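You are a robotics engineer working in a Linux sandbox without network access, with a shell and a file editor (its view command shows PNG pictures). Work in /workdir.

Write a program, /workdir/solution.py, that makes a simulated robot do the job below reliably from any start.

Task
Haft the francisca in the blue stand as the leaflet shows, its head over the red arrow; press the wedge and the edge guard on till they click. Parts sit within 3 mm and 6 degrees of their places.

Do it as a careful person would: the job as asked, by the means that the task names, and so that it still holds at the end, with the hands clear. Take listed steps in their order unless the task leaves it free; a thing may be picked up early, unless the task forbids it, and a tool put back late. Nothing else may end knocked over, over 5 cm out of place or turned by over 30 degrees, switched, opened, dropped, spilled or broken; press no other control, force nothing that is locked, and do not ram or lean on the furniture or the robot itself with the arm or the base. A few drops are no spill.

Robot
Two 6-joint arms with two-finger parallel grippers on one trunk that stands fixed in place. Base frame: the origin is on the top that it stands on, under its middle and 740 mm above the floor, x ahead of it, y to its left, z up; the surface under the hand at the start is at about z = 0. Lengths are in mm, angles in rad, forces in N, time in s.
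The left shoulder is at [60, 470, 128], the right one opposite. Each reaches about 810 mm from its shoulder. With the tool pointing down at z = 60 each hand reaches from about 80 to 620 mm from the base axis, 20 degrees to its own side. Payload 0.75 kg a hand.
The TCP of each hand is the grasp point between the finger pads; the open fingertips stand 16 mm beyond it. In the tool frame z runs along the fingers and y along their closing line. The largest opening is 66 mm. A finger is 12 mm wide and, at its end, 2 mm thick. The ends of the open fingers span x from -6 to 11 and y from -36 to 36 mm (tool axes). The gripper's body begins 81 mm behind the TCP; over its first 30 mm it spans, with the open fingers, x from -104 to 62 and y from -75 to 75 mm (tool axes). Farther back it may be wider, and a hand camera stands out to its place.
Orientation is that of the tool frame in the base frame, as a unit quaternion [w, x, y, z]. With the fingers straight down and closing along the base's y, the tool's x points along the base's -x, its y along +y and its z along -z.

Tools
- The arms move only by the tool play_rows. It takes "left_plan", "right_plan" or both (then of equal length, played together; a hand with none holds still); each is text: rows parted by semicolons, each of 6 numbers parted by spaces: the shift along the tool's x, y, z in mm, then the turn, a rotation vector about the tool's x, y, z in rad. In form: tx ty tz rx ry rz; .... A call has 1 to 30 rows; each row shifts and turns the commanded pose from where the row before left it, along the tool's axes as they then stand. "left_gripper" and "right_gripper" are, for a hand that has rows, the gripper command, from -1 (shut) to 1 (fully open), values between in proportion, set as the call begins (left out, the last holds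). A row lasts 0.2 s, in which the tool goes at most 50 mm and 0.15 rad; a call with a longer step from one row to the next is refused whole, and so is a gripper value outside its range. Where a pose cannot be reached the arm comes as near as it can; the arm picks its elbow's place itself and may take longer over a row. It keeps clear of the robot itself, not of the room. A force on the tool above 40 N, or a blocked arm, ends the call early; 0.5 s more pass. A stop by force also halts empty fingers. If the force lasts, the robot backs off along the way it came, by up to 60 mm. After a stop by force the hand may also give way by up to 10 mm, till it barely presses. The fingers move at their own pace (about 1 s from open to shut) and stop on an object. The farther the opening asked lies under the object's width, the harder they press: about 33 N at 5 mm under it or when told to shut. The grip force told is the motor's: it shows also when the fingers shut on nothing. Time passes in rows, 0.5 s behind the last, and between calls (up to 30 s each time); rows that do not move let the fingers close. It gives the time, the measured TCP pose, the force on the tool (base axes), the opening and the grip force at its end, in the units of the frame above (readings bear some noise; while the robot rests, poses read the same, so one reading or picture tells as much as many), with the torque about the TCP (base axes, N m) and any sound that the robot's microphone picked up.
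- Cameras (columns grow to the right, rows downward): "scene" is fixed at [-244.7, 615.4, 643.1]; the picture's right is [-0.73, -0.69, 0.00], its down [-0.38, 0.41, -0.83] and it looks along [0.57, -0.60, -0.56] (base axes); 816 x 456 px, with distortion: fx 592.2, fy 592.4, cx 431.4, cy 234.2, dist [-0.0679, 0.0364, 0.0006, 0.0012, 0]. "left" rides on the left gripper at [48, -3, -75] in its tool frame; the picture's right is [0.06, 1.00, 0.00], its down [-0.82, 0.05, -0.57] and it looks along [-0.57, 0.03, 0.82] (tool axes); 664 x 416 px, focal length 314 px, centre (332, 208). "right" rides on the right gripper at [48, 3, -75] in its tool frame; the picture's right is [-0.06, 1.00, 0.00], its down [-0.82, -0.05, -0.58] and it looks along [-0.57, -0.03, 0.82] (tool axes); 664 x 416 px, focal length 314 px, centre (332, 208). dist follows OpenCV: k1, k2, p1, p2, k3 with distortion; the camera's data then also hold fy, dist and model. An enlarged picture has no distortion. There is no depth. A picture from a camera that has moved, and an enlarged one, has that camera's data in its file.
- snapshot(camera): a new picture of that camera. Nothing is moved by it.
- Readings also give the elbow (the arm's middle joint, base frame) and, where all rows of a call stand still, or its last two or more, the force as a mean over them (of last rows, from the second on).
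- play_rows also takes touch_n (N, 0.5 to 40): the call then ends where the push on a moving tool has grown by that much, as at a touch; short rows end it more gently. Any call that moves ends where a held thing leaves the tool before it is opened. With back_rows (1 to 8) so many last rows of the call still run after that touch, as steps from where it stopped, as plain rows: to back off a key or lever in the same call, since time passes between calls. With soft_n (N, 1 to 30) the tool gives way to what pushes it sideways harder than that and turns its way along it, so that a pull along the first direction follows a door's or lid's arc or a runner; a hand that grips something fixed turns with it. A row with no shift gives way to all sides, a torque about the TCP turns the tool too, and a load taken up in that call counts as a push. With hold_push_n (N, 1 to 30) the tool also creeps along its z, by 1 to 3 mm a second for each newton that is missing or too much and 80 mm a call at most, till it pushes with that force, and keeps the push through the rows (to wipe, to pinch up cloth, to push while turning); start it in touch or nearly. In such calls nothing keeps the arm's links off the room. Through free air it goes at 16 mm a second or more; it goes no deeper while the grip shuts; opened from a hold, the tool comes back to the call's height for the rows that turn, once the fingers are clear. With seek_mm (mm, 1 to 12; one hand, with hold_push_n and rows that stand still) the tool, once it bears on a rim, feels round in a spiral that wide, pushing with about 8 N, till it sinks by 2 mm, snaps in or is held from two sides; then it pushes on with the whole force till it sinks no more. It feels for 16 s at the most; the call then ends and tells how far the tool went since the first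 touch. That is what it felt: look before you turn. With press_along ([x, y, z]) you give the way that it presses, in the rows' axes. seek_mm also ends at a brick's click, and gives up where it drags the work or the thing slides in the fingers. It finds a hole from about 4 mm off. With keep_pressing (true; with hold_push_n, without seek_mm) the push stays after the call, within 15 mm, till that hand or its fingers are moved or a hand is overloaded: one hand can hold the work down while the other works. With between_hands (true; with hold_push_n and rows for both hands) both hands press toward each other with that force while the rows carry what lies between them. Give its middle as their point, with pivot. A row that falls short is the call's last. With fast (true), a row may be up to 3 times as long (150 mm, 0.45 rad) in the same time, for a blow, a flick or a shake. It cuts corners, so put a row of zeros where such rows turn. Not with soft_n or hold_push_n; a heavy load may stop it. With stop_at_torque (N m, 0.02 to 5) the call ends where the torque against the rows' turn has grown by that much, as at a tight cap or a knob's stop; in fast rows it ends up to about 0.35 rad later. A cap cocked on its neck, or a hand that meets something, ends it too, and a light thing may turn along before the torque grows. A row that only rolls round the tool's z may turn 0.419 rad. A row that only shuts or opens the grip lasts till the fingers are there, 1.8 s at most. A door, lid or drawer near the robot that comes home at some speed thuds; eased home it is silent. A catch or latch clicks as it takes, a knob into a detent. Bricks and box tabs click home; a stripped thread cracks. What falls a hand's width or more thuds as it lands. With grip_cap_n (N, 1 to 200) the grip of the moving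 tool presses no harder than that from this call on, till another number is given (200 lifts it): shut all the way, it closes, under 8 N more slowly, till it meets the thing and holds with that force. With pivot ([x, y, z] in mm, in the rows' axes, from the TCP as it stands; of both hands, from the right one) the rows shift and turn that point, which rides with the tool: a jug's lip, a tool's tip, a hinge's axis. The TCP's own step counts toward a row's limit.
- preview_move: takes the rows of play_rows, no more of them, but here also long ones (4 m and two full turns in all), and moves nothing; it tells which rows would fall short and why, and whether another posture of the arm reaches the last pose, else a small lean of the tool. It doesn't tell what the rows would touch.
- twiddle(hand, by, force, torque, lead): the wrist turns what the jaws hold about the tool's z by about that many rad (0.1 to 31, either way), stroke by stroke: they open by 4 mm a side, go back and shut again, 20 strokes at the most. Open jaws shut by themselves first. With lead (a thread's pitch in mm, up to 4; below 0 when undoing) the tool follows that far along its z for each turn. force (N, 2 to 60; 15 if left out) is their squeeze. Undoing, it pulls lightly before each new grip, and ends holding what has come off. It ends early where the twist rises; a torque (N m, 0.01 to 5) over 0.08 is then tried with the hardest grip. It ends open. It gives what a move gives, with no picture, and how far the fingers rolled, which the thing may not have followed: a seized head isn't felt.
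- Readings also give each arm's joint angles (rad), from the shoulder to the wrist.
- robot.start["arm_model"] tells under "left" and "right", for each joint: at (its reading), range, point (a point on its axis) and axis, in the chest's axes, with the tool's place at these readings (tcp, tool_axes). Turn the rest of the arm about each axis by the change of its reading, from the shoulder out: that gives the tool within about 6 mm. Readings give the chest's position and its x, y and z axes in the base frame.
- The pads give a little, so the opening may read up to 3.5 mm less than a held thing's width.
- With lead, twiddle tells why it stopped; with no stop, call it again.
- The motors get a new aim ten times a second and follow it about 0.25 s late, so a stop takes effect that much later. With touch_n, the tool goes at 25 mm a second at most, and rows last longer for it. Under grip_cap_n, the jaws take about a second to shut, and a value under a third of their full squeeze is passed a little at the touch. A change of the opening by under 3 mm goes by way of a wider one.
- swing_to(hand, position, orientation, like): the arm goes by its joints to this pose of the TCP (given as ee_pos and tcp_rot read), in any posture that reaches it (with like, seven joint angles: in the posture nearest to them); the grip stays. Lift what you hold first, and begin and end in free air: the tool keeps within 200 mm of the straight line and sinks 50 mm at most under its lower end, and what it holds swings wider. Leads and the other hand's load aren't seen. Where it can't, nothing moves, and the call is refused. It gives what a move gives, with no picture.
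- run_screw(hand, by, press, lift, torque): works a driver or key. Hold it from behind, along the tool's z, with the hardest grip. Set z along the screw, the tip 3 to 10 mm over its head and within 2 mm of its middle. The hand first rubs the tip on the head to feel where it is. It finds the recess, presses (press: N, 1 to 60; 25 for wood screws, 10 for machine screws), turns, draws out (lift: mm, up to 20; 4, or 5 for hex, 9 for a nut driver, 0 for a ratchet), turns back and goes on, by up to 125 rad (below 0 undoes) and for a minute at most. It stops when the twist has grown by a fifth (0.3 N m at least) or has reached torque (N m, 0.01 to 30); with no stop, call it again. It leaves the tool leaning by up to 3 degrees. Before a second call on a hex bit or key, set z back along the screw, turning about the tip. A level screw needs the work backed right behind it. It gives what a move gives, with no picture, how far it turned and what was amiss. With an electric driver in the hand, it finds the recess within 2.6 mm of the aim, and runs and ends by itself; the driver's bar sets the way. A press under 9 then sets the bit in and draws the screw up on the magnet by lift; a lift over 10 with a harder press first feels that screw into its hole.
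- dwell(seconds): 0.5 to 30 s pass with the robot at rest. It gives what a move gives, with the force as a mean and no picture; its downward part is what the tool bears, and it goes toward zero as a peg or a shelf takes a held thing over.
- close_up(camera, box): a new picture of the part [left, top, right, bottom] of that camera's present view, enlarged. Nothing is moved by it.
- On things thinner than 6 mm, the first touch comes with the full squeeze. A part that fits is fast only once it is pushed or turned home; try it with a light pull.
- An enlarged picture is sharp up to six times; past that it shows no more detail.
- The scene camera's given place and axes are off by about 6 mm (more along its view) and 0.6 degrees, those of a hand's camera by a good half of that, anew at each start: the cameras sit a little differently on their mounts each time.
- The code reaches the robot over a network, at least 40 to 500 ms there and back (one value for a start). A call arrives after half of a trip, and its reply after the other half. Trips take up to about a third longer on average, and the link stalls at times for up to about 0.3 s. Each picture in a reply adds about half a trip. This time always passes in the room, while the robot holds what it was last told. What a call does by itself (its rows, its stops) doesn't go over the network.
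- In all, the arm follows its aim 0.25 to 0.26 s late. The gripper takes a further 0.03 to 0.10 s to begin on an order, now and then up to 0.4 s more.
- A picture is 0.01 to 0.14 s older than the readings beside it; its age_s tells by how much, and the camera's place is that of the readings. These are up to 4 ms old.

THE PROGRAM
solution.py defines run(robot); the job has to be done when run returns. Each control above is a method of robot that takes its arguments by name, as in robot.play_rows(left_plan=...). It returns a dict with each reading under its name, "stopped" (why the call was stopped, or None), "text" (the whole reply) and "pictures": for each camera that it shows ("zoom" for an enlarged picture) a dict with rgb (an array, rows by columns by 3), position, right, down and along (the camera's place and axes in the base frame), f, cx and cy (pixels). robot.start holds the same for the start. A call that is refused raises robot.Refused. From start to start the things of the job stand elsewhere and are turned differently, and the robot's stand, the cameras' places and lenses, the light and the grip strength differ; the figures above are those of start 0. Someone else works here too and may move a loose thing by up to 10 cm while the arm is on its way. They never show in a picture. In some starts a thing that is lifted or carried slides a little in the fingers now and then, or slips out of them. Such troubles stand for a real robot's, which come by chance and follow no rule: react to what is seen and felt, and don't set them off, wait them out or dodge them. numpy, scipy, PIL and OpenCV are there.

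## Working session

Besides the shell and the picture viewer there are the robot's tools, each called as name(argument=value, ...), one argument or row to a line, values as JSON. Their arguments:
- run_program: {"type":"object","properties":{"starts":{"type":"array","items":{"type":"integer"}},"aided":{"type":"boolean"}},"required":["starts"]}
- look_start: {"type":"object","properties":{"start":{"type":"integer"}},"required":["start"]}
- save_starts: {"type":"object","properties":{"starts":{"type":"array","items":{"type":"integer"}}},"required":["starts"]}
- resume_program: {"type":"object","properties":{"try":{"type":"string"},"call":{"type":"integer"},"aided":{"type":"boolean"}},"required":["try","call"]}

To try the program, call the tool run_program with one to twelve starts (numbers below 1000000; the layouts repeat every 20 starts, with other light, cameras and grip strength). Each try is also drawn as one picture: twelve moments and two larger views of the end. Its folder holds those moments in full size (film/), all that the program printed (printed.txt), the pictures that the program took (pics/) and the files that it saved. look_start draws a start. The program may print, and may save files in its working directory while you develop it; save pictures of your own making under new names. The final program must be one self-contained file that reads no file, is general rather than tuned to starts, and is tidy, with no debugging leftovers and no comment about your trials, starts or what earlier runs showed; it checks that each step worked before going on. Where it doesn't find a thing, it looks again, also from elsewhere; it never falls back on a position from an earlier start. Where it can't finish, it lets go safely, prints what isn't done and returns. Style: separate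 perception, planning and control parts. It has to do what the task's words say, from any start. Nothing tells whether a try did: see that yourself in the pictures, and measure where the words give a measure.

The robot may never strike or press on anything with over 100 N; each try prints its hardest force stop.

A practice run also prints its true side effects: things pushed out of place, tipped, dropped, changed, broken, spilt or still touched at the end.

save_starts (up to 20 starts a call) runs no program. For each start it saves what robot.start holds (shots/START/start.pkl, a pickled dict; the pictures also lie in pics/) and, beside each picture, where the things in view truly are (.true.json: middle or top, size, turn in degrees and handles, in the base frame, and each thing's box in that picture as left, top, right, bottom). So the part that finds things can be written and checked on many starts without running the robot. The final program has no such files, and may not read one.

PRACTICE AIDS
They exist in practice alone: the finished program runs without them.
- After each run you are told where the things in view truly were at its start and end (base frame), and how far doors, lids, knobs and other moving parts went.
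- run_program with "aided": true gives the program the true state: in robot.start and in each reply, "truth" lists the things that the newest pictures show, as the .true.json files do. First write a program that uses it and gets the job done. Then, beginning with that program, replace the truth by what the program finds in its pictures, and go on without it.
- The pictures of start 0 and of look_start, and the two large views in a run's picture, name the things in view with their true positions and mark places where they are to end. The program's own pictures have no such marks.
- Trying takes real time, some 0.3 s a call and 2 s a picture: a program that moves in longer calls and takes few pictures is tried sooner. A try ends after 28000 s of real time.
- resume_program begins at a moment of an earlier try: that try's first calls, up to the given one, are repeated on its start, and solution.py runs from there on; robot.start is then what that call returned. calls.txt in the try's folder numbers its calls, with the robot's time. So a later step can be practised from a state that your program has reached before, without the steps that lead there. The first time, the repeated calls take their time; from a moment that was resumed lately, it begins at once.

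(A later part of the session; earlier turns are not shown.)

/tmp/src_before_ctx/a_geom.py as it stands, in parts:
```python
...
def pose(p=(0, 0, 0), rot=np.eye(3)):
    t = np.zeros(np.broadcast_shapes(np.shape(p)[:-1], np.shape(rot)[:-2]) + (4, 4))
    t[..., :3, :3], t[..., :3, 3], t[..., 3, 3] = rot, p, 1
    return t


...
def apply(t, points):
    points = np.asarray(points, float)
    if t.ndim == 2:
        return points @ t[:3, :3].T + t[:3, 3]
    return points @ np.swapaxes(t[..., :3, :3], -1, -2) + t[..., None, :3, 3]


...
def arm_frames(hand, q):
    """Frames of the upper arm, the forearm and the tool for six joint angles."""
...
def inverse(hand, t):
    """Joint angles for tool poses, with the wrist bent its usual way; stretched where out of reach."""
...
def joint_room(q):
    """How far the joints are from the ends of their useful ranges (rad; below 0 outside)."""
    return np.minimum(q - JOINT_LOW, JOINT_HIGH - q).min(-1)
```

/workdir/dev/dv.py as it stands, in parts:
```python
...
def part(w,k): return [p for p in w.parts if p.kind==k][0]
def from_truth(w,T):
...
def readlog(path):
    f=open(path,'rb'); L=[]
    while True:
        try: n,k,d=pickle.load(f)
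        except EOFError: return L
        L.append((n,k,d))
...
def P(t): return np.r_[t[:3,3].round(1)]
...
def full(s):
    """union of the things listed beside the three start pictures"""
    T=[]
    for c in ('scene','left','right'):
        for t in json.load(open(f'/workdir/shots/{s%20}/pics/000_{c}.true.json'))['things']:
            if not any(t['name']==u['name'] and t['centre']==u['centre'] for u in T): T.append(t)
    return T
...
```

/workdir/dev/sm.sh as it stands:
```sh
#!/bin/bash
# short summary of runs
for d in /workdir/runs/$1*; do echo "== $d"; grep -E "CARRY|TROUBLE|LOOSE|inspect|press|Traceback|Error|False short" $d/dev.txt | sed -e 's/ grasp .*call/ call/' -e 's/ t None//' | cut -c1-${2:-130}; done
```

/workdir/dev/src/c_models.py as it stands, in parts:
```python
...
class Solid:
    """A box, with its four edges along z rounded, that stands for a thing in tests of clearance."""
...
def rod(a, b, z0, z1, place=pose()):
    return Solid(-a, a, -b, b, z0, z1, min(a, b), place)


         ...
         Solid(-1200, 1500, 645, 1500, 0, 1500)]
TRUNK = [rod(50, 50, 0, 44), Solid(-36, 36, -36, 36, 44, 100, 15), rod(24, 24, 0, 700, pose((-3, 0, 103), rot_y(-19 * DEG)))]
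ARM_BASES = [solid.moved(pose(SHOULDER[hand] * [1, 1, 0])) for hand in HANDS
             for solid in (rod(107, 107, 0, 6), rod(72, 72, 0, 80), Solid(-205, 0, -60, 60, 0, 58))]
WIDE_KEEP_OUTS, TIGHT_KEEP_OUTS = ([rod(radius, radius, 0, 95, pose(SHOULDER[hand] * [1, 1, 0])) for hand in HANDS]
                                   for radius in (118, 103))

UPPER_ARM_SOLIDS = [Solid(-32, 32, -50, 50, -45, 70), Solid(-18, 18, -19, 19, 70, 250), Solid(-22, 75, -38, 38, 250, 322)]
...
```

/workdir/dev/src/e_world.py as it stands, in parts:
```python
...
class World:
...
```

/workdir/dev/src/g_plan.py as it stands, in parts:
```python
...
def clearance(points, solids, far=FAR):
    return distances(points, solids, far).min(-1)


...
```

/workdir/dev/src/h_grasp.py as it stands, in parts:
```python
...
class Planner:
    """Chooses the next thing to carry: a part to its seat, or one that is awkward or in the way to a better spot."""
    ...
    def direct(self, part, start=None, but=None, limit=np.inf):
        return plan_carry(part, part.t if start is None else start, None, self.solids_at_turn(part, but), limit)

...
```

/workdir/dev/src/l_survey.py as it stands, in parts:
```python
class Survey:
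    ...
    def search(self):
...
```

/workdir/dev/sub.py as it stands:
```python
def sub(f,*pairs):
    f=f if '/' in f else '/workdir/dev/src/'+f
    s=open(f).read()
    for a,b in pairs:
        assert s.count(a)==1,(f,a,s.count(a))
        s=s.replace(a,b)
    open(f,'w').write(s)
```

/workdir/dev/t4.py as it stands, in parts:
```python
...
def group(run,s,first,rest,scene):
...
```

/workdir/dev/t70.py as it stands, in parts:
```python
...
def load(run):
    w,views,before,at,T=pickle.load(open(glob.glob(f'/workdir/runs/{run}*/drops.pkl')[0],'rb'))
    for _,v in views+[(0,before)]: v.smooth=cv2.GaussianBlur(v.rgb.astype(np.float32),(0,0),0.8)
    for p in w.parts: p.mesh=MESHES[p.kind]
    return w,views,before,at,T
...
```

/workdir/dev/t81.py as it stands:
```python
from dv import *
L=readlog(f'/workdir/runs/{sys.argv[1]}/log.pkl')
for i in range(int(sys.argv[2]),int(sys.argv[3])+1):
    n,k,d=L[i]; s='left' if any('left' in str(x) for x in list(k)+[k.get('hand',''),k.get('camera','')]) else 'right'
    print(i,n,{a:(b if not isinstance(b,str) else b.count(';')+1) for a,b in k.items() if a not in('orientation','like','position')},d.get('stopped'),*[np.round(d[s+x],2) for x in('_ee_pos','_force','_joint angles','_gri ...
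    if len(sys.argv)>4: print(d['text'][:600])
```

```bash
cd /workdir/dev; cat > t92.py <<'E'
from dv import *
ok=[]
for run in sorted(glob.glob('/workdir/runs/0[34]*')):
    if not os.path.exists(run+'/log.pkl') or run.split('/')[-1]<'033': continue
    try: L=readlog(run+'/log.pkl')
    except Exception: continue
    for i,(n,k,d) in enumerate(L):
        if n!='play_rows': continue
        s='left' if 'left_plan' in k else 'right'; w_,x,y,z=d[s+'_tcp_rot']; t=pose(d[s+'_ee_pos'],Rotation.from_quat([x,y,z,w_]).as_matrix()); q=inverse(s,t)
        fr=arm_frames(s,q); finger=np.vstack([(FINGER_POINTS+Y*d[s+'_gripper_width']/2)*[1,g,1] for g in (1,-1)])
        c=[[round(float(clearance(apply(f,p),[S],120.))) for S in TRUNK] for f,p in zip((*fr[1:],fr[2]),(*LINK_POINTS[1:],finger))]
        if 'out of reach' in d['text']: print(run[-12:],i,s,P(t).round(),c,joint_room(q).round(2),re.search(r'.{0,90}out of reach.{0,160}',d['text']).group(0))
        else: ok.append((np.min(c),run[-12:],i,s,P(t).round().tolist(),c))
last=None
for o in sorted(ok,key=first)[:60]:
    if o[1]!=last: print(o)
    last=o[1]
E
python t92.py 2>&1 | cut -c1-400 | head -40
```

```text
/034_start67 88 right [ 75. -50.  38.] [[120, 120, 109], [46, 14, 21], [8, 15, 46]] 0.21 right hand out of reach, approached as far as the arm can: row 1 (row 1: the arm would meet the robot's body; short by 8.0 mm and 0.0 rad)
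/036_start48 315 left [122. 345.  22.] [[120, 120, 120], [120, 120, 120], [120, 120, 120]] 0.38 left hand out of reach, approached as far as the arm can: row 1 (row 1: the arm would meet the robot's body; short by 6.0 mm and 0.0 rad)
/036_start48 328 left [121. 346.  20.] [[120, 120, 120], [120, 120, 120], [120, 120, 120]] 0.39 left hand out of reach, approached as far as the arm can: row 1 (row 1: the arm would meet the robot's body; short by 3.0 mm and 0.0 rad)
/036_start48 341 left [121. 345.  21.] [[120, 120, 120], [120, 120, 120], [120, 120, 120]] 0.38 left hand out of reach, approached as far as the arm can: row 1 (row 1: the arm would meet the robot's body; short by 4.0 mm and 0.0 rad)
/039_start71 88 left [184.  40. 233.] [[120, 120, 120], [120, 120, 120], [120, 120, 120]] -0.11 left hand out of reach, approached as far as the arm can: row 4 (row 4: joint 5 at its end (1 is at the shoulder); short by 28.0 mm and 0.0 rad)
/041_start95 330 left [194. 514. 458.] [[120, 120, 120], [120, 120, 120], [120, 120, 120]] -0.41 left hand out of reach, approached as far as the arm can: row 15 (row 15: joint 5 at its end (1 is at the shoulder); short by 8.0 mm and 0.052 rad)
043_start109 142 right [-88. -76. 660.] [[120, 120, 120], [120, 120, 120], [120, 120, 83]] 0.11 right hand out of reach, approached as far as the arm can: row 5 (row 5: the arm would meet the robot's body; short by 31.0 mm and 0.035 rad)
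043_start127 75 right [ 77. -49.  37.] [[120, 120, 108], [44, 13, 22], [9, 16, 48]] 0.2 right hand out of reach, approached as far as the arm can: row 1 (row 1: the arm would meet the robot's body; short by 5.0 mm and 0.0 rad)
(np.int64(6), '/041_start91', 535, 'right', [94.0, 0.0, 24.0], [[120, 98, 80], [54, 6, 15], [11, 14, 38]])
(np.int64(7), '/033_start66', 227, 'left', [269.0, -30.0, 97.0], [[7, 8, 26], [22, 32, 47], [120, 120, 120]])
(np.int64(7), '/041_start95', 291, 'left', [66.0, -144.0, 136.0], [[83, 50, 70], [51, 17, 7], [76, 34, 52]])
(np.int64(8), '/033_start66', 221, 'left', [270.0, -31.0, 92.0], [[8, 9, 29], [24, 32, 49], [120, 120, 120]])
(np.int64(8), '/034_start67', 89, 'right', [75.0, -50.0, 38.0], [[120, 120, 109], [45, 14, 21], [8, 15, 46]])
(np.int64(9), '043_start127', 76, 'right', [77.0, -49.0, 37.0], [[120, 120, 108], [44, 13, 22], [9, 15, 47]])
(np.int64(10), '/041_start91', 533, 'right', [94.0, 4.0, 26.0], [[120, 101, 81], [59, 10, 17], [11, 13, 37]])
(np.int64(10), '043_start111', 367, 'right', [94.0, 4.0, 25.0], [[120, 100, 81], [58, 10, 18], [22, 25, 47]])
(np.int64(11), '043_start127', 73, 'right', [74.0, -53.0, 43.0], [[120, 120, 113], [52, 20, 25], [11, 17, 45]])
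(np.int64(12), '/034_start67', 135, 'right', [166.0, 180.0, 61.0], [[100, 53, 12], [83, 51, 50], [120, 120, 120]])
(np.int64(13), '/039_start75', 82, 'left', [138.0, 52.0, 23.0], [[120, 86, 68], [38, 13, 28], [46, 52, 77]])
(np.int64(14), '043_start111', 365, 'right', [95.0, 6.0, 32.0], [[120, 105, 83], [64, 17, 22], [14, 14, 36]])
(np.int64(14), '043_start112', 94, 'left', [56.0, 107.0, 19.0], [[120, 97, 96], [20, 14, 27], [19, 29, 51]])
(np.int64(15), '/041_start91', 532, 'right', [96.0, 4.0, 32.0], [[120, 106, 83], [64, 16, 20], [15, 15, 36]])
(np.int64(15), '/041_start92', 90, 'left', [57.0, 108.0, 18.0], [[120, 97, 98], [22, 15, 29], [21, 30, 53]])
(np.int64(15), '043_start112', 95, 'left', [56.0, 107.0, 18.0], [[120, 97, 97], [21, 15, 28], [31, 41, 63]])
(np.int64(15), '043_start118', 86, 'left', [256.0, 20.0, 124.0], [[77, 21, 15], [81, 30, 36], [120, 120, 120]])
(np.int64(16), '/033_start56', 50, 'right', [95.0, -36.0, 36.0], [[120, 120, 120], [78, 31, 36], [19, 16, 41]])
(np.int64(16), '/036_start42', 310, 'right', [78.0, 115.0, 28.0], [[120, 108, 119], [38, 16, 39], [61, 61, 86]])
(np.int64(16), '/039_start75', 76, 'left', [141.0, 48.0, 42.0], [[120, 101, 70], [53, 16, 31], [44, 41, 62]])
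(np.int64(16), '/041_start92', 91, 'left', [58.0, 108.0, 17.0], [[120, 97, 98], [22, 16, 30], [32, 42, 64]])
(np.int64(16), '/041_start98', 87, 'left', [257.0, 20.0, 123.0], [[75, 19, 16], [79, 29, 36], [120, 120, 120]])
(np.int64(16), '043_start118', 81, 'left', [256.0, 20.0, 123.0], [[76, 20, 16], [80, 30, 36], [120, 120, 120]])
(np.int64(17), '/033_start56', 51, 'right', [95.0, -39.0, 35.0], [[120, 120, 120], [77, 30, 37], [20, 17, 43]])
(np.int64(17), '/036_start42', 312, 'right', [79.0, 116.0, 28.0], [[120, 109, 119], [39, 17, 40], [62, 62, 86]])
(np.int64(17), '/041_start91', 263, 'right', [277.0, 56.0, 106.0], [[54, 17, 36], [65, 38, 58], [120, 120, 120]])
(np.int64(17), '043_start111', 363, 'right', [97.0, 10.0, 42.0], [[120, 114, 88], [75, 27, 28], [19, 17, 36]])
(np.int64(18), '/033_start56', 49, 'right', [95.0, -42.0, 42.0], [[120, 120, 120], [86, 39, 41], [22, 18, 42]])
(np.int64(18), '/034_start67', 84, 'right', [64.0, -65.0, 62.0], [[120, 120, 120], [75, 42, 34], [18, 23, 46]])
(np.int64(18), '/041_start91', 530, 'right', [97.0, 11.0, 50.0], [[120, 120, 90], [83, 34, 29], [21, 18, 34]])
(np.int64(18), '/041_start92', 89, 'left', [52.0, 110.0, 24.0], [[120, 105, 102], [29, 18, 31], [24, 33, 53]])
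(np.int64(18), '043_start112', 93, 'left', [50.0, 110.0, 24.0], [[120, 105, 102], [28, 18, 31], [23, 33, 52]])
```

```bash
cd /workdir/dev; python t81.py 043_start109 137 146; sed -n '/^def forward/,$p' src/a_geom.py; sed -n '/^SIDE\|^JOINT\|^HAND/p' src/a_geom.py; python - <<'E'
from dv import *
L=readlog('/workdir/runs/043_start109/log.pkl')
for i in (141,142): print(L[i][1],L[i][2]['text'][:500])
E
```

```text
137 play_rows {'right_plan': 1, 'right_gripper': 0.5727272727272728} None [219.1  20.4  73.8] [ 0.2  4.3 -3.4] [ 1.58  0.51  0.    1.71 -1.25  1.02  2.05] 52.3
138 play_rows {'right_plan': 30} None [108.5 122.8 186.2] [  0.2 -13.1  -3.7] [ 1.55  0.43  0.    1.25 -0.25  0.84  1.3 ] 52.3
139 play_rows {'right_plan': 13} None [ 35.8 151.1 162.7] [  1.4 -17.2  -3.7] [ 1.63  0.63  0.    0.93 -0.06  1.07  0.09] 52.3
140 close_up {'camera': 1, 'box': [162, 0, 505, 215]} None
141 play_rows {'right_plan': 30} None [-112.2 -200.9  726.6] [-1.3  1.3  6.6] [ 1.53 -0.08  0.    0.62  1.34  1.22 -0.55] 52.3
142 play_rows {'right_plan': 26} None [-88.5 -76.3 660. ] [-0.9  1.   5.9] [ 1.49  0.1   0.    0.66  1.33  1.19 -0.74] 52.3
143 swing_to {'hand': 1} None [-87.9 -74.9 658.8] [ 0.1 -2.7 -5.9] [ 1.49  0.1   0.    0.66  1.32  1.19 -0.74] 52.3
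144 play_rows {'right_plan': 28} None [ 422.5 -406.5  348.5] [4.3 0.8 2.5] [ 0.19 -0.01  0.    1.18 -0.03  1.8   0.04] 52.3
145 play_rows {'right_plan': 1, 'right_gripper': 1.0} None [ 422.3 -407.3  348.2] [ 2.9  0.5 -0.1] [ 0.19 -0.01  0.    1.18 -0.03  1.8   0.04] 65.9
146 play_rows {'left_plan': 1, 'left_gripper': 0.794806174356061} None [431.6 403.4 352.5] [-4.   0.8 -4.4] [ 0.2   0.    0.    1.16 -0.05  1.77 -0.02] 59.7
def forward(hand, q):
    return arm_frames(hand, q)[2]


def jacobian(hand, q):
    """Shift and turn of the tool, in the base's axes, for each joint's turn."""
    s = SIDE[hand]
    upper, fore, tool = arm_frames(hand, q)
    wrist = fore[:3, 3] + fore[:3, 2] * FOREARM
    axes = np.array([s * Z, upper[:3, 1], upper[:3, 1], s * fore[:3, 2],
                     (fore[:3, :3] @ rot_z(s * q[3]))[:, 1], s * tool[:3, 2]])
    points = np.array([upper[:3, 3], upper[:3, 3], fore[:3, 3], wrist, wrist, wrist])
    return np.vstack([cross(axes, tool[:3, 3] - points).T, axes.T])


def inverse(hand, t):
    """Joint angles for tool poses, with the wrist bent its usual way; stretched where out of reach."""
    s = SIDE[hand]
    w = t[..., :3, 3] - t[..., :3, 2] * HAND_LENGTH - SHOULDER[hand]
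    heading, out = np.arctan2(w[..., 1], w[..., 0]), np.hypot(w[..., 0], w[..., 1])
    a, lean = np.linalg.norm(UPPER_ARM), np.arctan2(UPPER_ARM[0], UPPER_ARM[2])
    bend = np.arccos(np.clip(((w * w).sum(-1) - a * a - FOREARM ** 2) / (2 * a * FOREARM), -1, 1))
    lift = np.arctan2(out, w[..., 2]) - np.arctan2(FOREARM * np.sin(bend), a + FOREARM * np.cos(bend)) - lean
    m = np.swapaxes(rot_z(heading) @ rot_y(lift + bend + lean), -1, -2) @ t[..., :3, :3]
    return np.stack([s * heading, lift, bend + lean, s * np.arctan2(m[..., 1, 2], m[..., 0, 2]),
                     np.arccos(np.clip(m[..., 2, 2], -1, 1)), s * np.arctan2(m[..., 2, 1], -m[..., 2, 0])], -1)


def joint_room(q):
    """How far the joints are from the ends of their useful ranges (rad; below 0 outside)."""
    return np.minimum(q - JOINT_LOW, JOINT_HIGH - q).min(-1)
HANDS = ("left", "right")
SIDE = {"left": -1.0, "right": 1.0}
JOINT_LOW = np.array([-1.0, -1.0, 0.55, -2.75, 0.28, -2.85])
JOINT_HIGH = np.array([2.2, 1.15, 2.9, 2.75, 2.08, 2.85])
{'right_plan': '-20.48897 -8.07808 -31.38246 -0.02330 -0.06317 0.00852;-21.07967 -6.30267 -31.88806 -0.02612 -0.06634 0.00411;-22.61875 -2.57413 -32.22899 -0.03763 -0.07336 -0.00263;-17.55930 -0.90592 -24.30021 -0.02668 -0.05643 -0.00540;-23.66032 -0.07632 -32.92823 -0.03347 -0.07696 -0.01179;-18.42349 0.97717 -24.66438 -0.02355 -0.05879 -0.01234;-24.78619 2.52405 -33.13020 -0.02928 -0.07934 -0.02119;-19.29898 2.91134 -24.58465 -0.02044 -0.06007 -0.01946;-26.02130 5.16372 -32.83493 -0.02528 -0.08056 -0.03067;-20.25942 4.84661 -24.13637 -0.01757 -0.06050 -0.02656;-20.67785 5.66649 -23.81128 -0.01644 -0.06038 -0.02958;-18.20272 5.92295 -19.27624 -0.01668 -0.05314 -0.02725;-11.27494 23.11430 -11.91803 -0.06181 -0.02620 0.01316;-14.70171 25.12099 -15.92450 -0.06419 -0.03567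 0.00377;-18.88999 33.26053 -19.97684 -0.08483 -0.04759 0.00191;-14.72820 27.91636 -14.84381 -0.06913 -0.03682 0.00275;-14.21346 28.93659 -14.06081 -0.07026 -0.03551 0.00106;-13.66390 29.90127 -13.23079 -0.07133 -0.03410 -0.00060;-13.10910 30.79938 -12.38458 -0.07234 -0.03269 -0.00216;-12.53927 31.63427 -11.51197 -0.07329 -0.03123 -0.00364;-11.95772 32.40493 -10.61671 -0.07419 -0.02973 -0.00504;-11.36871 33.10919 -9.70471 -0.07504 -0.02821 -0.00635;-10.74585 33.77586 -8.73336 -0.07584 -0.02656 -0.00766;-10.13693 34.37044 -7.76839 -0.07659 -0.02496 -0.00885;-9.52366 34.90767 -6.78522 -0.07730 -0.02334 -0.00997;-7.53333 23.73399 -4.17048 -0.04911 -0.01924 -0.00596;10.45917 -34.90755 5.61155 0.02977 0.00908 0.00346;12.97003 -36.37962 5.85506 0.03014 0.01298 0.00187;12.03035 -29.35246 4.85091 0.02563 0.01306 0.00033;16.84351 -36.33128 5.91114 0.03298 0.01887 -0.00041'} clock: 276.1
left_ee_pos: [431.3, 403.0, 352.4]
left_tcp_rot: [0.109, 0.104, 0.989, 0.013]
left_force: [-2.6, 0.3, -1.3]
left_moment: [0.02, 0.04, -0.09]
left_gripper_width: 65.6
left_grasp_force: 0.1
left_joint angles: [0.202, 0.0, 0.0, 1.161, -0.047, 1.766, -0.023]
left_elbow: [118.4, 458.0, 427.6]
right_ee_pos: [-112.2, -200.9, 726.6]
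right_tcp_rot: [0.164, -0.625, 0.125, 0.753]
right_force: [-1.3, 1.3, 6.6]
right_moment: [-0.15, -0.1, 0.16]
right_gripper_width: 52.3
right_grasp_force: 0.1
ri
{'right_plan': '14.62439 -28.19628 4.91635 0.02468 0.01575 0.00003;19.57283 -34.05832 6.05059 0.02824 0.01987 0.00080;16.81624 -26.54388 4.92511 0.02197 0.01695 0.00058;22.46664 -32.25251 6.00889 0.02658 0.02251 0.00067;19.06824 -24.98775 4.90668 0.02049 0.01901 0.00049;25.20090 -30.16703 6.00538 0.02455 0.02501 0.00058;21.19053 -23.20700 4.92867 0.01872 0.02097 0.00044;27.74744 -27.81095 6.04397 0.02216 0.02733 0.00053;23.14137 -21.21893 4.97594 0.01667 0.02273 0.00041;30.07810 -25.19455 6.12936 0.01942 0.02941 0.00051;24.90793 -19.02800 5.06209 0.01435 0.02429 0.00041;32.16306 -22.33334 6.26331 0.01636 0.03123 0.00052;33.20424 -20.64494 6.35918 0.01453 0.03210 0.00053;27.23380 -15.25099 5.27541 0.01025 0.02623 0.00043;34.84811 -17.44269 6.57094 0.01102 0.03340 0.00055;28.42103 -12.61357 5.46356 0.00734 0.02712 0.00045;36.17176 -14.05327 6.83312 0.00727 0.03431 0.00057;29.34871 -9.83616 5.69505 0.00425 0.02770 0.00047;37.14824 -10.50737 7.14518 0.00331 0.03481 0.00059;29.98119 -6.94965 5.96231 0.00102 0.02791 0.00047;37.75348 -6.85563 7.50574 -0.00071 0.03485 0.00058;37.92435 -4.79994 7.72665 -0.00293 0.03468 0.00055;30.35856 -2.34156 6.45422 -0.00401 0.02753 0.00041;22.72937 -0.87925 5.01887 -0.00399 0.02046 0.00029;-0.00000 0.00000 0.00000 0.00000 0.00000 -0.00000;-0.00000 0.00000 0.00000 0.00000 0.00000 -0.00000'} clock: 277.7
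left_ee_pos: [431.3, 403.1, 352.4]
left_tcp_rot: [0.109, 0.104, 0.989, 0.013]
left_force: [-2.2, -0.2, -1.3]
left_moment: [-0.02, 0.03, -0.08]
left_gripper_width: 65.6
left_grasp_force: 0.0
left_joint angles: [0.202, 0.0, 0.0, 1.161, -0.047, 1.766, -0.023]
left_elbow: [118.4, 458.0, 427.6]
right_ee_pos: [-88.5, -76.3, 660.0]
right_tcp_rot: [0.191, -0.644, 0.17, 0.721]
right_force: [-0.9, 1.0, 5.9]
right_moment: [-0.15, -0.1, 0.11]
right_gripper_width: 52.3
right_grasp_force: 0.1
rig
```

```bash
cd /workdir/dev; python - <<'E'
from sub import sub
sub('c_models.py',('''TRUNK = [rod(50, 50, 0, 44), Solid(-36, 36, -36, 36, 44, 100, 15), rod(24, 24, 0, 700, pose((-3, 0, 103), rot_y(-19 * DEG)))]
''','''POLE = pose((-3, 0, 103), rot_y(-19 * DEG))
TRUNK = [rod(50, 50, 0, 44), Solid(-36, 36, -36, 36, 44, 100, 15), rod(24, 24, 0, 700, POLE)]
'''),('''WIDE_KEEP_OUTS, TIGHT_KEEP_OUTS = ([rod(radius, radius, 0, 95, pose(SHOULDER[hand] * [1, 1, 0])) for hand in HANDS]
                                   for radius in (118, 103))
''','''

def keep_outs(margin):
    """Where the robot refuses to go for fear of meeting itself."""
    return [rod(55 + margin / 2, 55 + margin / 2, 0, 50), Solid(-400, 70, -130, 130, 400, 1000, 60, POLE),
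            *(rod(103 + margin, 103 + margin, 0, 95, pose(SHOULDER[hand] * [1, 1, 0])) for hand in HANDS)]


WIDE_KEEP_OUTS, TIGHT_KEEP_OUTS = keep_outs(15), keep_outs(0)
'''))
E
(python t30.py 0 1 2 3 4 5 6 7 8 9 > /tmp/o1.txt ) & python t30.py 10 11 12 13 14 15 16 17 18 19; wait; cat /tmp/o1.txt; cat > t93.py <<'E'
from dv import *
for s in (7,8,10,16,11):
    st=pickle.load(open(f'../shots/{s%20}/start.pkl','rb')); w=World(st,st['pictures']); from_truth(w,full(s)); pl=Planner(w)
    for k in ('haft','guard'):
        c=pl.direct(part(w,k)); print(s,k,c and (c.side,round(c.cost,1),P(c.grasp).round()))
E
python t93.py; echo '{"12": [["head",0.4],["guard",0.1]], "11": [["haft",0.1],["wedge",0.1]], "15": [["haft",0.3],["wedge",0.25]], "18": [["head",0.0],["grip",0.2]]}' > drop.json
```

```text
10 24 |
11 16 grip>[ 60 160  45] l 0.4; |
12 14 |; ring l 4.6
13 11 |
14 9 |
15 14 |; wedge l 5.4
16 27 guard>[ 400 -200   13] r 0.0; grip>[ 40 200  45] l 2.4; |
17 13 |
18 10 |
19 11 guard>[ 120 -140   49] r 3.6; |; wedge l 4.9
0 18 |
1 22 ring>[440 440   7] l 2.9; ring>[140  40   7] r 3.7; |
2 16 |
3 11 |
4 18 collar>[ 440 -260   14] r 0.2; ring>[ 40 140   7] l 3.7; |
5 8 |
6 17 grip>[ 500 -440   45] r 1.2; |
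7 18 ring>[ 340 -160    7] l 4.9; |; haft r 5.0
8 12 |; ring l 5.1
9 12 |
7 haft ('right', np.float64(5.0), array([  2.,  -8., 188.]))
7 guard ('right', np.float64(0.0), array([-4.,  0.,  8.]))
8 haft ('right', np.float64(2.3), array([  2.,   7., 149.]))
8 guard ('right', np.float64(0.0), array([-3.,  0.,  8.]))
10 haft ('right', np.float64(2.3), array([  2.,   7., 149.]))
10 guard ('right', np.float64(1.4), array([-8.,  0.,  8.]))
16 haft ('right', np.float64(2.3), array([  2.,   7., 149.]))
16 guard ('right', np.float64(0.0), array([2., 0., 8.]))
11 haft ('left', np.float64(0.8), array([ -0.,  -4., 156.]))
11 guard ('right', np.float64(4.0), array([25., -0., 12.]))
```

run_program(
  starts=[112,131,135,138,119,147],
  aided=true,
)

```text
start 112: the program ran to its end; ended at 961 s after 494 calls; force stops 0; side effects: none; picture: runs/044_start112/film.png
truly, at the start (base frame, mm): short hickory haft middle [145.0, 4.0, 25.0], turned 0.0 degrees; brass grip ring middle [334.0, 117.0, 7.0], turned -2.0 degrees; leather grip middle [381.0, 242.0, 37.0], turned 81.0 degrees; brass grip ring middle [55.0, 97.0, 7.0], turned -20.0 degrees; copper collar middle [158.0, 209.0, 14.0], turned 59.0 degrees; blunt francisca head middle [300.0, -274.0, 73.0], turned 91.0 degrees; walnut wedge middle [214.0, -225.0, 32.0], turned -90.0 degrees; red leather edge guard middle [377.0, -67.0, 14.0], turned -100.0 degrees; leaflet middle [496.0, 347.0, 133.0], turned -89.0 degrees
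truly, at the end (base frame, mm): short hickory haft middle [265.0, 28.0, 112.0], turned 90.0 degrees; brass grip ring middle [265.0, 27.0, 135.0], turned -94.0 degrees; leather grip middle [265.0, 28.0, 83.0], turned -90.0 degrees; brass grip ring middle [265.0, 29.0, 31.0], turned -91.0 degrees; copper collar middle [265.0, 26.0, 205.0], turned 91.0 degrees; blunt francisca head middle [265.0, -24.0, 257.0], turned 91.0 degrees; walnut wedge middle [265.0, 25.0, 265.0], turned -91.0 degrees; red leather edge guard middle [265.0, -91.0, 254.0], turned 85.0 degrees; leaflet middle [504.0, 382.0, 133.0], turned -85.0 degrees
Trouble: the head was let fall
Trouble: the guard was let fall
Trouble: no hand can take the guard from where it lies
Trouble: no hand can take the guard from where it lies
Trouble: no hand can take the guard from where it lies
The francisca is hafted.
calls 494 real 1327 cpu 190

start 131: the program ran to its end; ended at 1067 s after 521 calls; force stops 2, the hardest at 48 N; side effects: none; picture: runs/044_start131/film.png
truly, at the start (base frame, mm): short hickory haft middle [195.0, 54.0, 25.0], turned 0.0 degrees; brass grip ring middle [382.0, 276.0, 17.0], turned 21.0 degrees; leather grip middle [229.0, 102.0, 36.0], turned 83.0 degrees; brass grip ring middle [481.0, 66.0, 7.0], turned 80.0 degrees; copper collar middle [399.0, -66.0, 14.0], turned 162.0 degrees; blunt francisca head middle [350.0, -224.0, 73.0], turned 91.0 degrees; walnut wedge middle [265.0, -175.0, 32.0], turned -90.0 degrees; red leather edge guard middle [89.0, 1.0, 14.0], turned -106.0 degrees; leaflet middle [564.0, 340.0, 133.0], turned -90.0 degrees
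truly, at the end (base frame, mm): short hickory haft middle [315.0, 78.0, 112.0], turned 90.0 degrees; brass grip ring middle [315.0, 79.0, 31.0], turned -90.0 degrees; leather grip middle [315.0, 78.0, 83.0], turned 90.0 degrees; brass grip ring middle [315.0, 78.0, 135.0], turned 90.0 degrees; copper collar middle [315.0, 77.0, 205.0], turned 89.0 degrees; blunt francisca head middle [315.0, 26.0, 257.0], turned 93.0 degrees; walnut wedge middle [315.0, 76.0, 265.0], turned 89.0 degrees; red leather edge guard middle [316.0, -41.0, 254.0], turned 96.0 degrees; leaflet middle [564.0, 340.0, 133.0], turned -90.0 degrees
Trouble: the haft was let fall
Trouble: the haft does not lie in the fingers as it should
Trouble: the haft is not where it was thought to be
Trouble: the right arm was stopped: stopped in row 5 (right hand): the force on the tool passed its limit at 45 N (the readings are from after the stop); the commanded pose is now the measured one
Trouble: the right arm was stopped: stopped in row 4 (right hand): the force on the tool passed its limit at 48 N (the readings are from after the stop); the commanded pose is now the measured one
Trouble: the wedge was let fall
The francisca is hafted.
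calls 521 real 1452 cpu 238

start 135: the program ran to its end; ended at 878 s after 427 calls; force stops 0; side effects: none; picture: runs/044_start135/film.png
truly, at the start (base frame, mm): short hickory haft middle [145.0, 54.0, 25.0], turned 0.0 degrees; brass grip ring middle [12.0, 293.0, 7.0], turned 109.0 degrees; leather grip middle [307.0, 72.0, 53.0], turned 50.0 degrees; brass grip ring middle [316.0, 174.0, 7.0], turned 97.0 degrees; copper collar middle [204.0, 95.0, 19.0], turned -142.0 degrees; blunt francisca head middle [300.0, -224.0, 73.0], turned 91.0 degrees; walnut wedge middle [215.0, -175.0, 32.0], turned -90.0 degrees; red leather edge guard middle [420.0, -78.0, 14.0], turned -65.0 degrees; leaflet middle [481.0, 216.0, 133.0], turned -86.0 degrees
truly, at the end (base frame, mm): short hickory haft middle [265.0, 80.0, 112.0], turned 90.0 degrees; brass grip ring middle [265.0, 80.0, 135.0], turned -88.0 degrees; leather grip middle [265.0, 81.0, 83.0], turned 91.0 degrees; brass grip ring middle [265.0, 81.0, 31.0], turned 90.0 degrees; copper collar middle [265.0, 81.0, 205.0], turned 89.0 degrees; blunt francisca head middle [340.0, 84.0, 9.0], turned -20.0 degrees; walnut wedge middle [215.0, -175.0, 32.0], turned -90.0 degrees; red leather edge guard middle [456.0, -297.0, 14.0], turned -180.0 degrees; leaflet middle [495.0, 219.0, 133.0], turned -84.0 degrees
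Trouble: the haft was let fall
Trouble: the haft does not lie in the fingers as it should
Trouble: the head does not lie in the fingers as it should
Trouble: there is no spot for the head
Trouble: there is no spot for the head
Trouble: no hand can take the head from where it lies
Trouble: no hand can take the head from where it lies
Trouble: no hand can take the head from where it lies
Trouble: no hand can take the head from where it lies
Not done: head, wedge, guard
calls 427 real 1294 cpu 227

start 138: the program ran to its end; ended at 832 s after 436 calls; force stops 0; side effects: none; picture: runs/044_start138/film.png
truly, at the start (base frame, mm): short hickory haft middle [195.0, 4.0, 25.0], turned 0.0 degrees; brass grip ring middle [332.0, 358.0, 17.0], turned -122.0 degrees; leather grip middle [339.0, 140.0, 24.0], turned 13.0 degrees; brass grip ring middle [84.0, 237.0, 7.0], turned -70.0 degrees; copper collar middle [374.0, 176.0, 24.0], turned -147.0 degrees; blunt francisca head middle [350.0, -274.0, 73.0], turned 91.0 degrees; walnut wedge middle [264.0, -225.0, 32.0], turned -90.0 degrees; red leather edge guard middle [338.0, -455.0, 14.0], turned 177.0 degrees; leaflet middle [554.0, 250.0, 133.0], turned -90.0 degrees
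truly, at the end (base frame, mm): short hickory haft middle [315.0, 30.0, 112.0], turned 90.0 degrees; brass grip ring middle [315.0, 30.0, 31.0], turned -93.0 degrees; leather grip middle [315.0, 30.0, 83.0], turned -90.0 degrees; brass grip ring middle [315.0, 30.0, 135.0], turned -90.0 degrees; copper collar middle [315.0, 30.0, 205.0], turned -93.0 degrees; blunt francisca head middle [378.0, -306.0, 17.0], turned -102.0 degrees; walnut wedge middle [264.0, -225.0, 32.0], turned -90.0 degrees; red leather edge guard middle [497.0, -440.0, 14.0], turned -180.0 degrees; leaflet middle [554.0, 250.0, 133.0], turned -90.0 degrees
Trouble: the grip is not where it was thought to be
Trouble: the grip was let fall
Trouble: the head was let fall
Trouble: no hand can take the head from where it lies
Trouble: no hand can take the head from where it lies
Trouble: no hand can take the head from where it lies
Trouble: no hand can take the head from where it lies
Not done: head, wedge, guard
calls 436 real 1055 cpu 150

start 119: the program ran to its end; ended at 1037 s after 488 calls; force stops 3, the hardest at 54 N; side effects: none; picture: runs/044_start119/film.png
truly, at the start (base frame, mm): short hickory haft middle [245.0, 54.0, 25.0], turned 0.0 degrees; brass grip ring middle [529.0, -10.0, 7.0], turned 50.0 degrees; leather grip middle [322.0, 231.0, 55.0], turned -155.0 degrees; brass grip ring middle [139.0, 289.0, 7.0], turned -80.0 degrees; copper collar middle [187.0, 113.0, 14.0], turned 95.0 degrees; blunt francisca head middle [400.0, -224.0, 73.0], turned 91.0 degrees; walnut wedge middle [315.0, -175.0, 32.0], turned -90.0 degrees; red leather edge guard middle [246.0, -295.0, 8.0], turned 113.0 degrees; leaflet middle [546.0, 380.0, 133.0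], turned -92.0 degrees
truly, at the end (base frame, mm): short hickory haft middle [365.0, 78.0, 112.0], turned 90.0 degrees; brass grip ring middle [365.0, 78.0, 135.0], turned 90.0 degrees; leather grip middle [365.0, 79.0, 83.0], turned 90.0 degrees; brass grip ring middle [366.0, 79.0, 31.0], turned 91.0 degrees; copper collar middle [366.0, 77.0, 205.0], turned 88.0 degrees; blunt francisca head middle [366.0, 26.0, 257.0], turned 102.0 degrees; walnut wedge middle [366.0, 76.0, 265.0], turned -93.0 degrees; red leather edge guard middle [367.0, -41.0, 254.0], turned -67.0 degrees; leaflet middle [546.0, 380.0, 133.0], turned -92.0 degrees
Trouble: the right arm was stopped: stopped in row 17 (right hand): the held thing left the tool; the commanded pose is now the measured one
Trouble: the head is not where it was thought to be
Trouble: the right arm was stopped: stopped in row 4 (right hand): the arm was blocked (upper arm on something outside); the commanded pose is now the measured one
Trouble: the right arm was stopped: stopped in row 18 (right hand): the held thing left the tool; the commanded pose is now the measured one
Trouble: the right arm was stopped: stopped in row 19 (right hand): the held thing left the tool; the commanded pose is now the measured one
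Trouble: no hand can take the head from where it lies
Trouble: the right arm was stopped: stopped in row 4 (right hand): the arm was blocked; the commanded pose is now the measured one
Trouble: the right arm was stopped: stopped in row 25 (right hand): the force on the tool passed its limit at 53 N (the readings are from after the stop); the commanded pose is now the measured one
Trouble: no hand can take the head from where it lies
Trouble: the right arm was stopped: stopped in row 4 (right hand): the arm was blocked (upper arm on something outside); the commanded pose is now the measured one
Trouble: the head is not where it was thought to be
Trouble: the right arm was stopped: stopped in row 26 (right hand): the force on the tool passed its limit at 40 N (the readings are from after the stop); the commanded pose is now the measured one
Trouble: the right arm was stopped: stopped in row 5 (right hand): the force on the tool passed its limit at 54 N (the readings are from after the stop); the commanded pose is now the measured one
The francisca is hafted.
calls 488 real 1384 cpu 230

start 147: the program ran to its end; ended at 812 s after 389 calls; force stops 0; side effects: none; picture: runs/044_start147/film.png
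truly, at the start (base frame, mm): short hickory haft middle [95.0, -46.0, 25.0], turned 0.0 degrees; brass grip ring middle [88.0, 324.0, 7.0], turned -33.0 degrees; leather grip middle [63.0, 252.0, 45.0], turned -164.0 degrees; brass grip ring middle [213.0, 202.0, 17.0], turned 115.0 degrees; copper collar middle [238.0, -89.0, 22.0], turned 146.0 degrees; blunt francisca head middle [250.0, -324.0, 73.0], turned 91.0 degrees; walnut wedge middle [164.0, -275.0, 32.0], turned -90.0 degrees; red leather edge guard middle [204.0, -207.0, 14.0], turned 6.0 degrees; leaflet middle [410.0, 190.0, 133.0], turned -97.0 degrees
truly, at the end (base frame, mm): short hickory haft middle [215.0, -22.0, 112.0], turned -89.0 degrees; brass grip ring middle [215.0, -23.0, 135.0], turned 90.0 degrees; leather grip middle [215.0, -22.0, 83.0], turned -91.0 degrees; brass grip ring middle [215.0, -21.0, 31.0], turned 90.0 degrees; copper collar middle [214.0, -23.0, 205.0], turned 91.0 degrees; blunt francisca head middle [215.0, -74.0, 257.0], turned 89.0 degrees; walnut wedge middle [214.0, -25.0, 265.0], turned 91.0 degrees; red leather edge guard middle [216.0, -141.0, 254.0], turned 103.0 degrees; leaflet middle [410.0, 190.0, 133.0], turned -97.0 degrees
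The francisca is hafted.
calls 389 real 1090 cpu 150
```

```bash
cd /workdir/dev; ls; wc -l src/*.py; cat drop.json; ./sm.sh 044_start119
```

```text
__pycache__
a.txt
b.txt
bp.py
build.sh
colours.pkl
d17.pkl
drop.json
drop.off.json
drops.py
dump.py
dv.py
e1.py
e10.py
e11.py
e12.py
e13.py
e14.py
e15.py
e16.py
e17.py
e18.py
e19.py
e2.py
e20.py
e21.py
e3.py
e4.py
e40.py
e5.py
e6.py
e7.py
e8.py
e9.py
ex.py
full.py
kin0.py
lag.py
lib.py
log0.py
mk.sh
mont.py
ov.py
pb.py
rp.py
shape.py
sm.sh
src
sub.py
t1.py
t10.py
t11.py
t12.py
t13.py
t14.py
t15.py
t16.py
t17.py
t18.py
t19.py
t2.pkl
t2.py
t20.py
t21.py
t22.py
t23.py
t24.py
t25.py
t26.py
t27.py
t28.py
t29.py
t3.py
t30.py
t31.py
t32.py
t4.pkl
t4.py
t40.py
t41.py
t42.py
t43.py
t44.py
t45.py
t46.py
t5.pkl
t5.py
t50.py
t51.py
t52.py
t53.py
t54.py
t6.py
t60.py
t61.py
t62.py
t63.py
t64.py
t65.py
t66.py
t67.py
t68.py
t69.py
t7.py
t70.py
t71.py
t72.py
t73.py
t74.py
t75.py
t8.py
t80.py
t81.py
t82.py
t83.py
t84.py
t85.py
t86.py
t87.py
t88.py
t89.py
t9.py
t90.py
t91.py
t92.py
t93.py
vw.py
xp.py
   171 src/a_geom.py
    73 src/b_mesh.py
   184 src/c_models.py
   315 src/d_fit.py
   141 src/d_paint.py
   251 src/e_world.py
    88 src/f_eyes.py
   477 src/f_find.py
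   152 src/g_plan.py
   313 src/h_grasp.py
    68 src/i_search.py
   148 src/k_control.py
   111 src/l_survey.py
   376 src/m_handle.py
    84 src/n_job.py
  2952 total
{"12": [["head",0.4],["guard",0.1]], "11": [["haft",0.1],["wedge",0.1]], "15": [["haft",0.3],["wedge",0.25]], "18": [["head",0.0],["grip",0.2]]}
== /workdir/runs/044_start119
  !! TROUBLE the right arm finds no clear way call 29
CARRY guard right cost 4.0 spot [ 120.  -140.    49.2] w 28 open 39 back 50 call 41
  press 3 short -1.6 off 2.3 turn 1.0 [-3.4 -2.  18. ] []
CARRY haft left cost 0.8 spot None w 30 open 52 back 50 call 64
  press 2 short 0.9 off 3.6 turn 0.9 [-0.5 -0.4  7.2] []
  inspect True short 0.0 off 0.2 turn 0.5 twists [0.4]
CARRY ring left cost 4.1 spot None w 37 open 59 back 50 call 99
  press 2 short 0.0 off 2.9 turn 2.5 [-2.3  1.9  7.7] []
  inspect True short 0.2 off 0.6 turn 1.9 twists [ 0.4 -0.5]
CARRY grip left cost 0.3 spot None w 30 open 52 back 50 call 147
  press 2 short -0.2 off 2.3 turn 0.7 [0.1 0.4 7.8] []
  inspect True short 0.0 off 0.4 turn 2.4 twists [ 0.1 -0.5 -2.4]
CARRY ring right cost 3.1 spot None w 34 open 56 back 50 call 191
  press 2 short -0.8 off 1.1 turn 0.7 [1.  0.9 6.4] []
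  inspect True short 0.2 off 0.5 turn 2.8 twists [ 0.2 -0.5 -2.2 -2.7]
CARRY collar left cost 0.5 spot None w 33 open 55 back 50 call 235
  press 3 short -1.6 off 2.5 turn 1.3 [ 0.4 -4.2  8.2] []
  inspect True short -0.5 off 0.5 turn 1.1 twists [-0.3 -0.5 -2.4 -2.7 -0.7]
CARRY head right cost 2.8 spot None w 11 open 33 back 50 call 272
  !! TROUBLE the right arm was stopped: stopped in row 17 (right hand): the held thing left the tool; the commanded pose is now th
  !! TROUBLE the head has slipped out of the fingers call 287
CARRY head right cost 4.7 spot None w 11 open 33 back 50 call 293
  !! TROUBLE the head is not where it was thought to be call 296
  !! TROUBLE the right arm was stopped: stopped in row 4 (right hand): the arm was blocked (upper arm on something outside); the c
CARRY head right cost 6.3 spot None w 11 open 33 back 50 call 302
  !! TROUBLE the right arm was stopped: stopped in row 18 (right hand): the held thing left the tool; the commanded pose is now th
  !! TROUBLE the head has slipped out of the fingers call 316
CARRY head right cost 7.7 spot None w 11 open 33 back 50 call 322
  !! TROUBLE the right arm was stopped: stopped in row 19 (right hand): the held thing left the tool; the commanded pose is now th
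  !! TROUBLE the head has slipped out of the fingers call 336
CARRY head right cost 9.3 spot None w 11 open 33 back 50 call 342
  !! TROUBLE no hand can take the head from where it lies call 345
  !! TROUBLE the right arm was stopped: stopped in row 4 (right hand): the arm was blocked; the commanded pose is now the measured
CARRY head right cost 9.2 spot None w 11 open 33 back 50 call 351
  !! TROUBLE the right arm was stopped: stopped in row 25 (right hand): the force on the tool passed its limit at 53 N (the readin
CARRY head right cost 10.7 spot None w 11 open 33 back 50 call 353 t 728.4
  !! TROUBLE no hand can take the head from where it lies call 357
  !! TROUBLE the right arm was stopped: stopped in row 4 (right hand): the arm was blocked (upper arm on something outside); the c
CARRY head right cost 10.6 spot None w 11 open 33 back 50 call 363
  !! TROUBLE the head is not where it was thought to be call 366
CARRY head right cost 12.3 spot None w 11 open 33 back 50 call 369
  !! TROUBLE the right arm was stopped: stopped in row 26 (right hand): the force on the tool passed its limit at 40 N (the readin
CARRY head right cost 13.8 spot None w 11 open 33 back 50 call 371 t 805.1
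  press 2 short -0.9 off 2.0 turn 0.5 [1.3 0.6 1.1] []
  inspect True short 0.9 off 0.5 turn 1.7 twists [ 0.1 -0.5 -2.4 -2.7 -0.8 -0.3]
  !! TROUBLE the right arm was stopped: stopped in row 5 (right hand): the force on the tool passed its limit at 54 N (the reading
CARRY wedge left cost 5.2 spot None w 6 open 28 back 28 call 411
  press 2 short -0.7 off 2.1 turn 0.8 [ 2.9 -1.5  7.8] ['snap']
  inspect True short -0.5 off 0.3 turn 0.4 twists [ 1.4 -0.5 -2.4 -2.7 -0.7  5.  -0.1]
CARRY guard right cost 0.6 spot None w 15 open 37 back 50 call 448
  press 3 short -5.6 off 4.5 turn 0.4 [-0.2 -3.5  3.1] ['snap', 'snap']
  inspect True short 0.8 off 1.4 turn 1.6 twists [-0.4 -0.5 -2.4 -2.7 -0.7  1.8 -0.9 -1.1]
```

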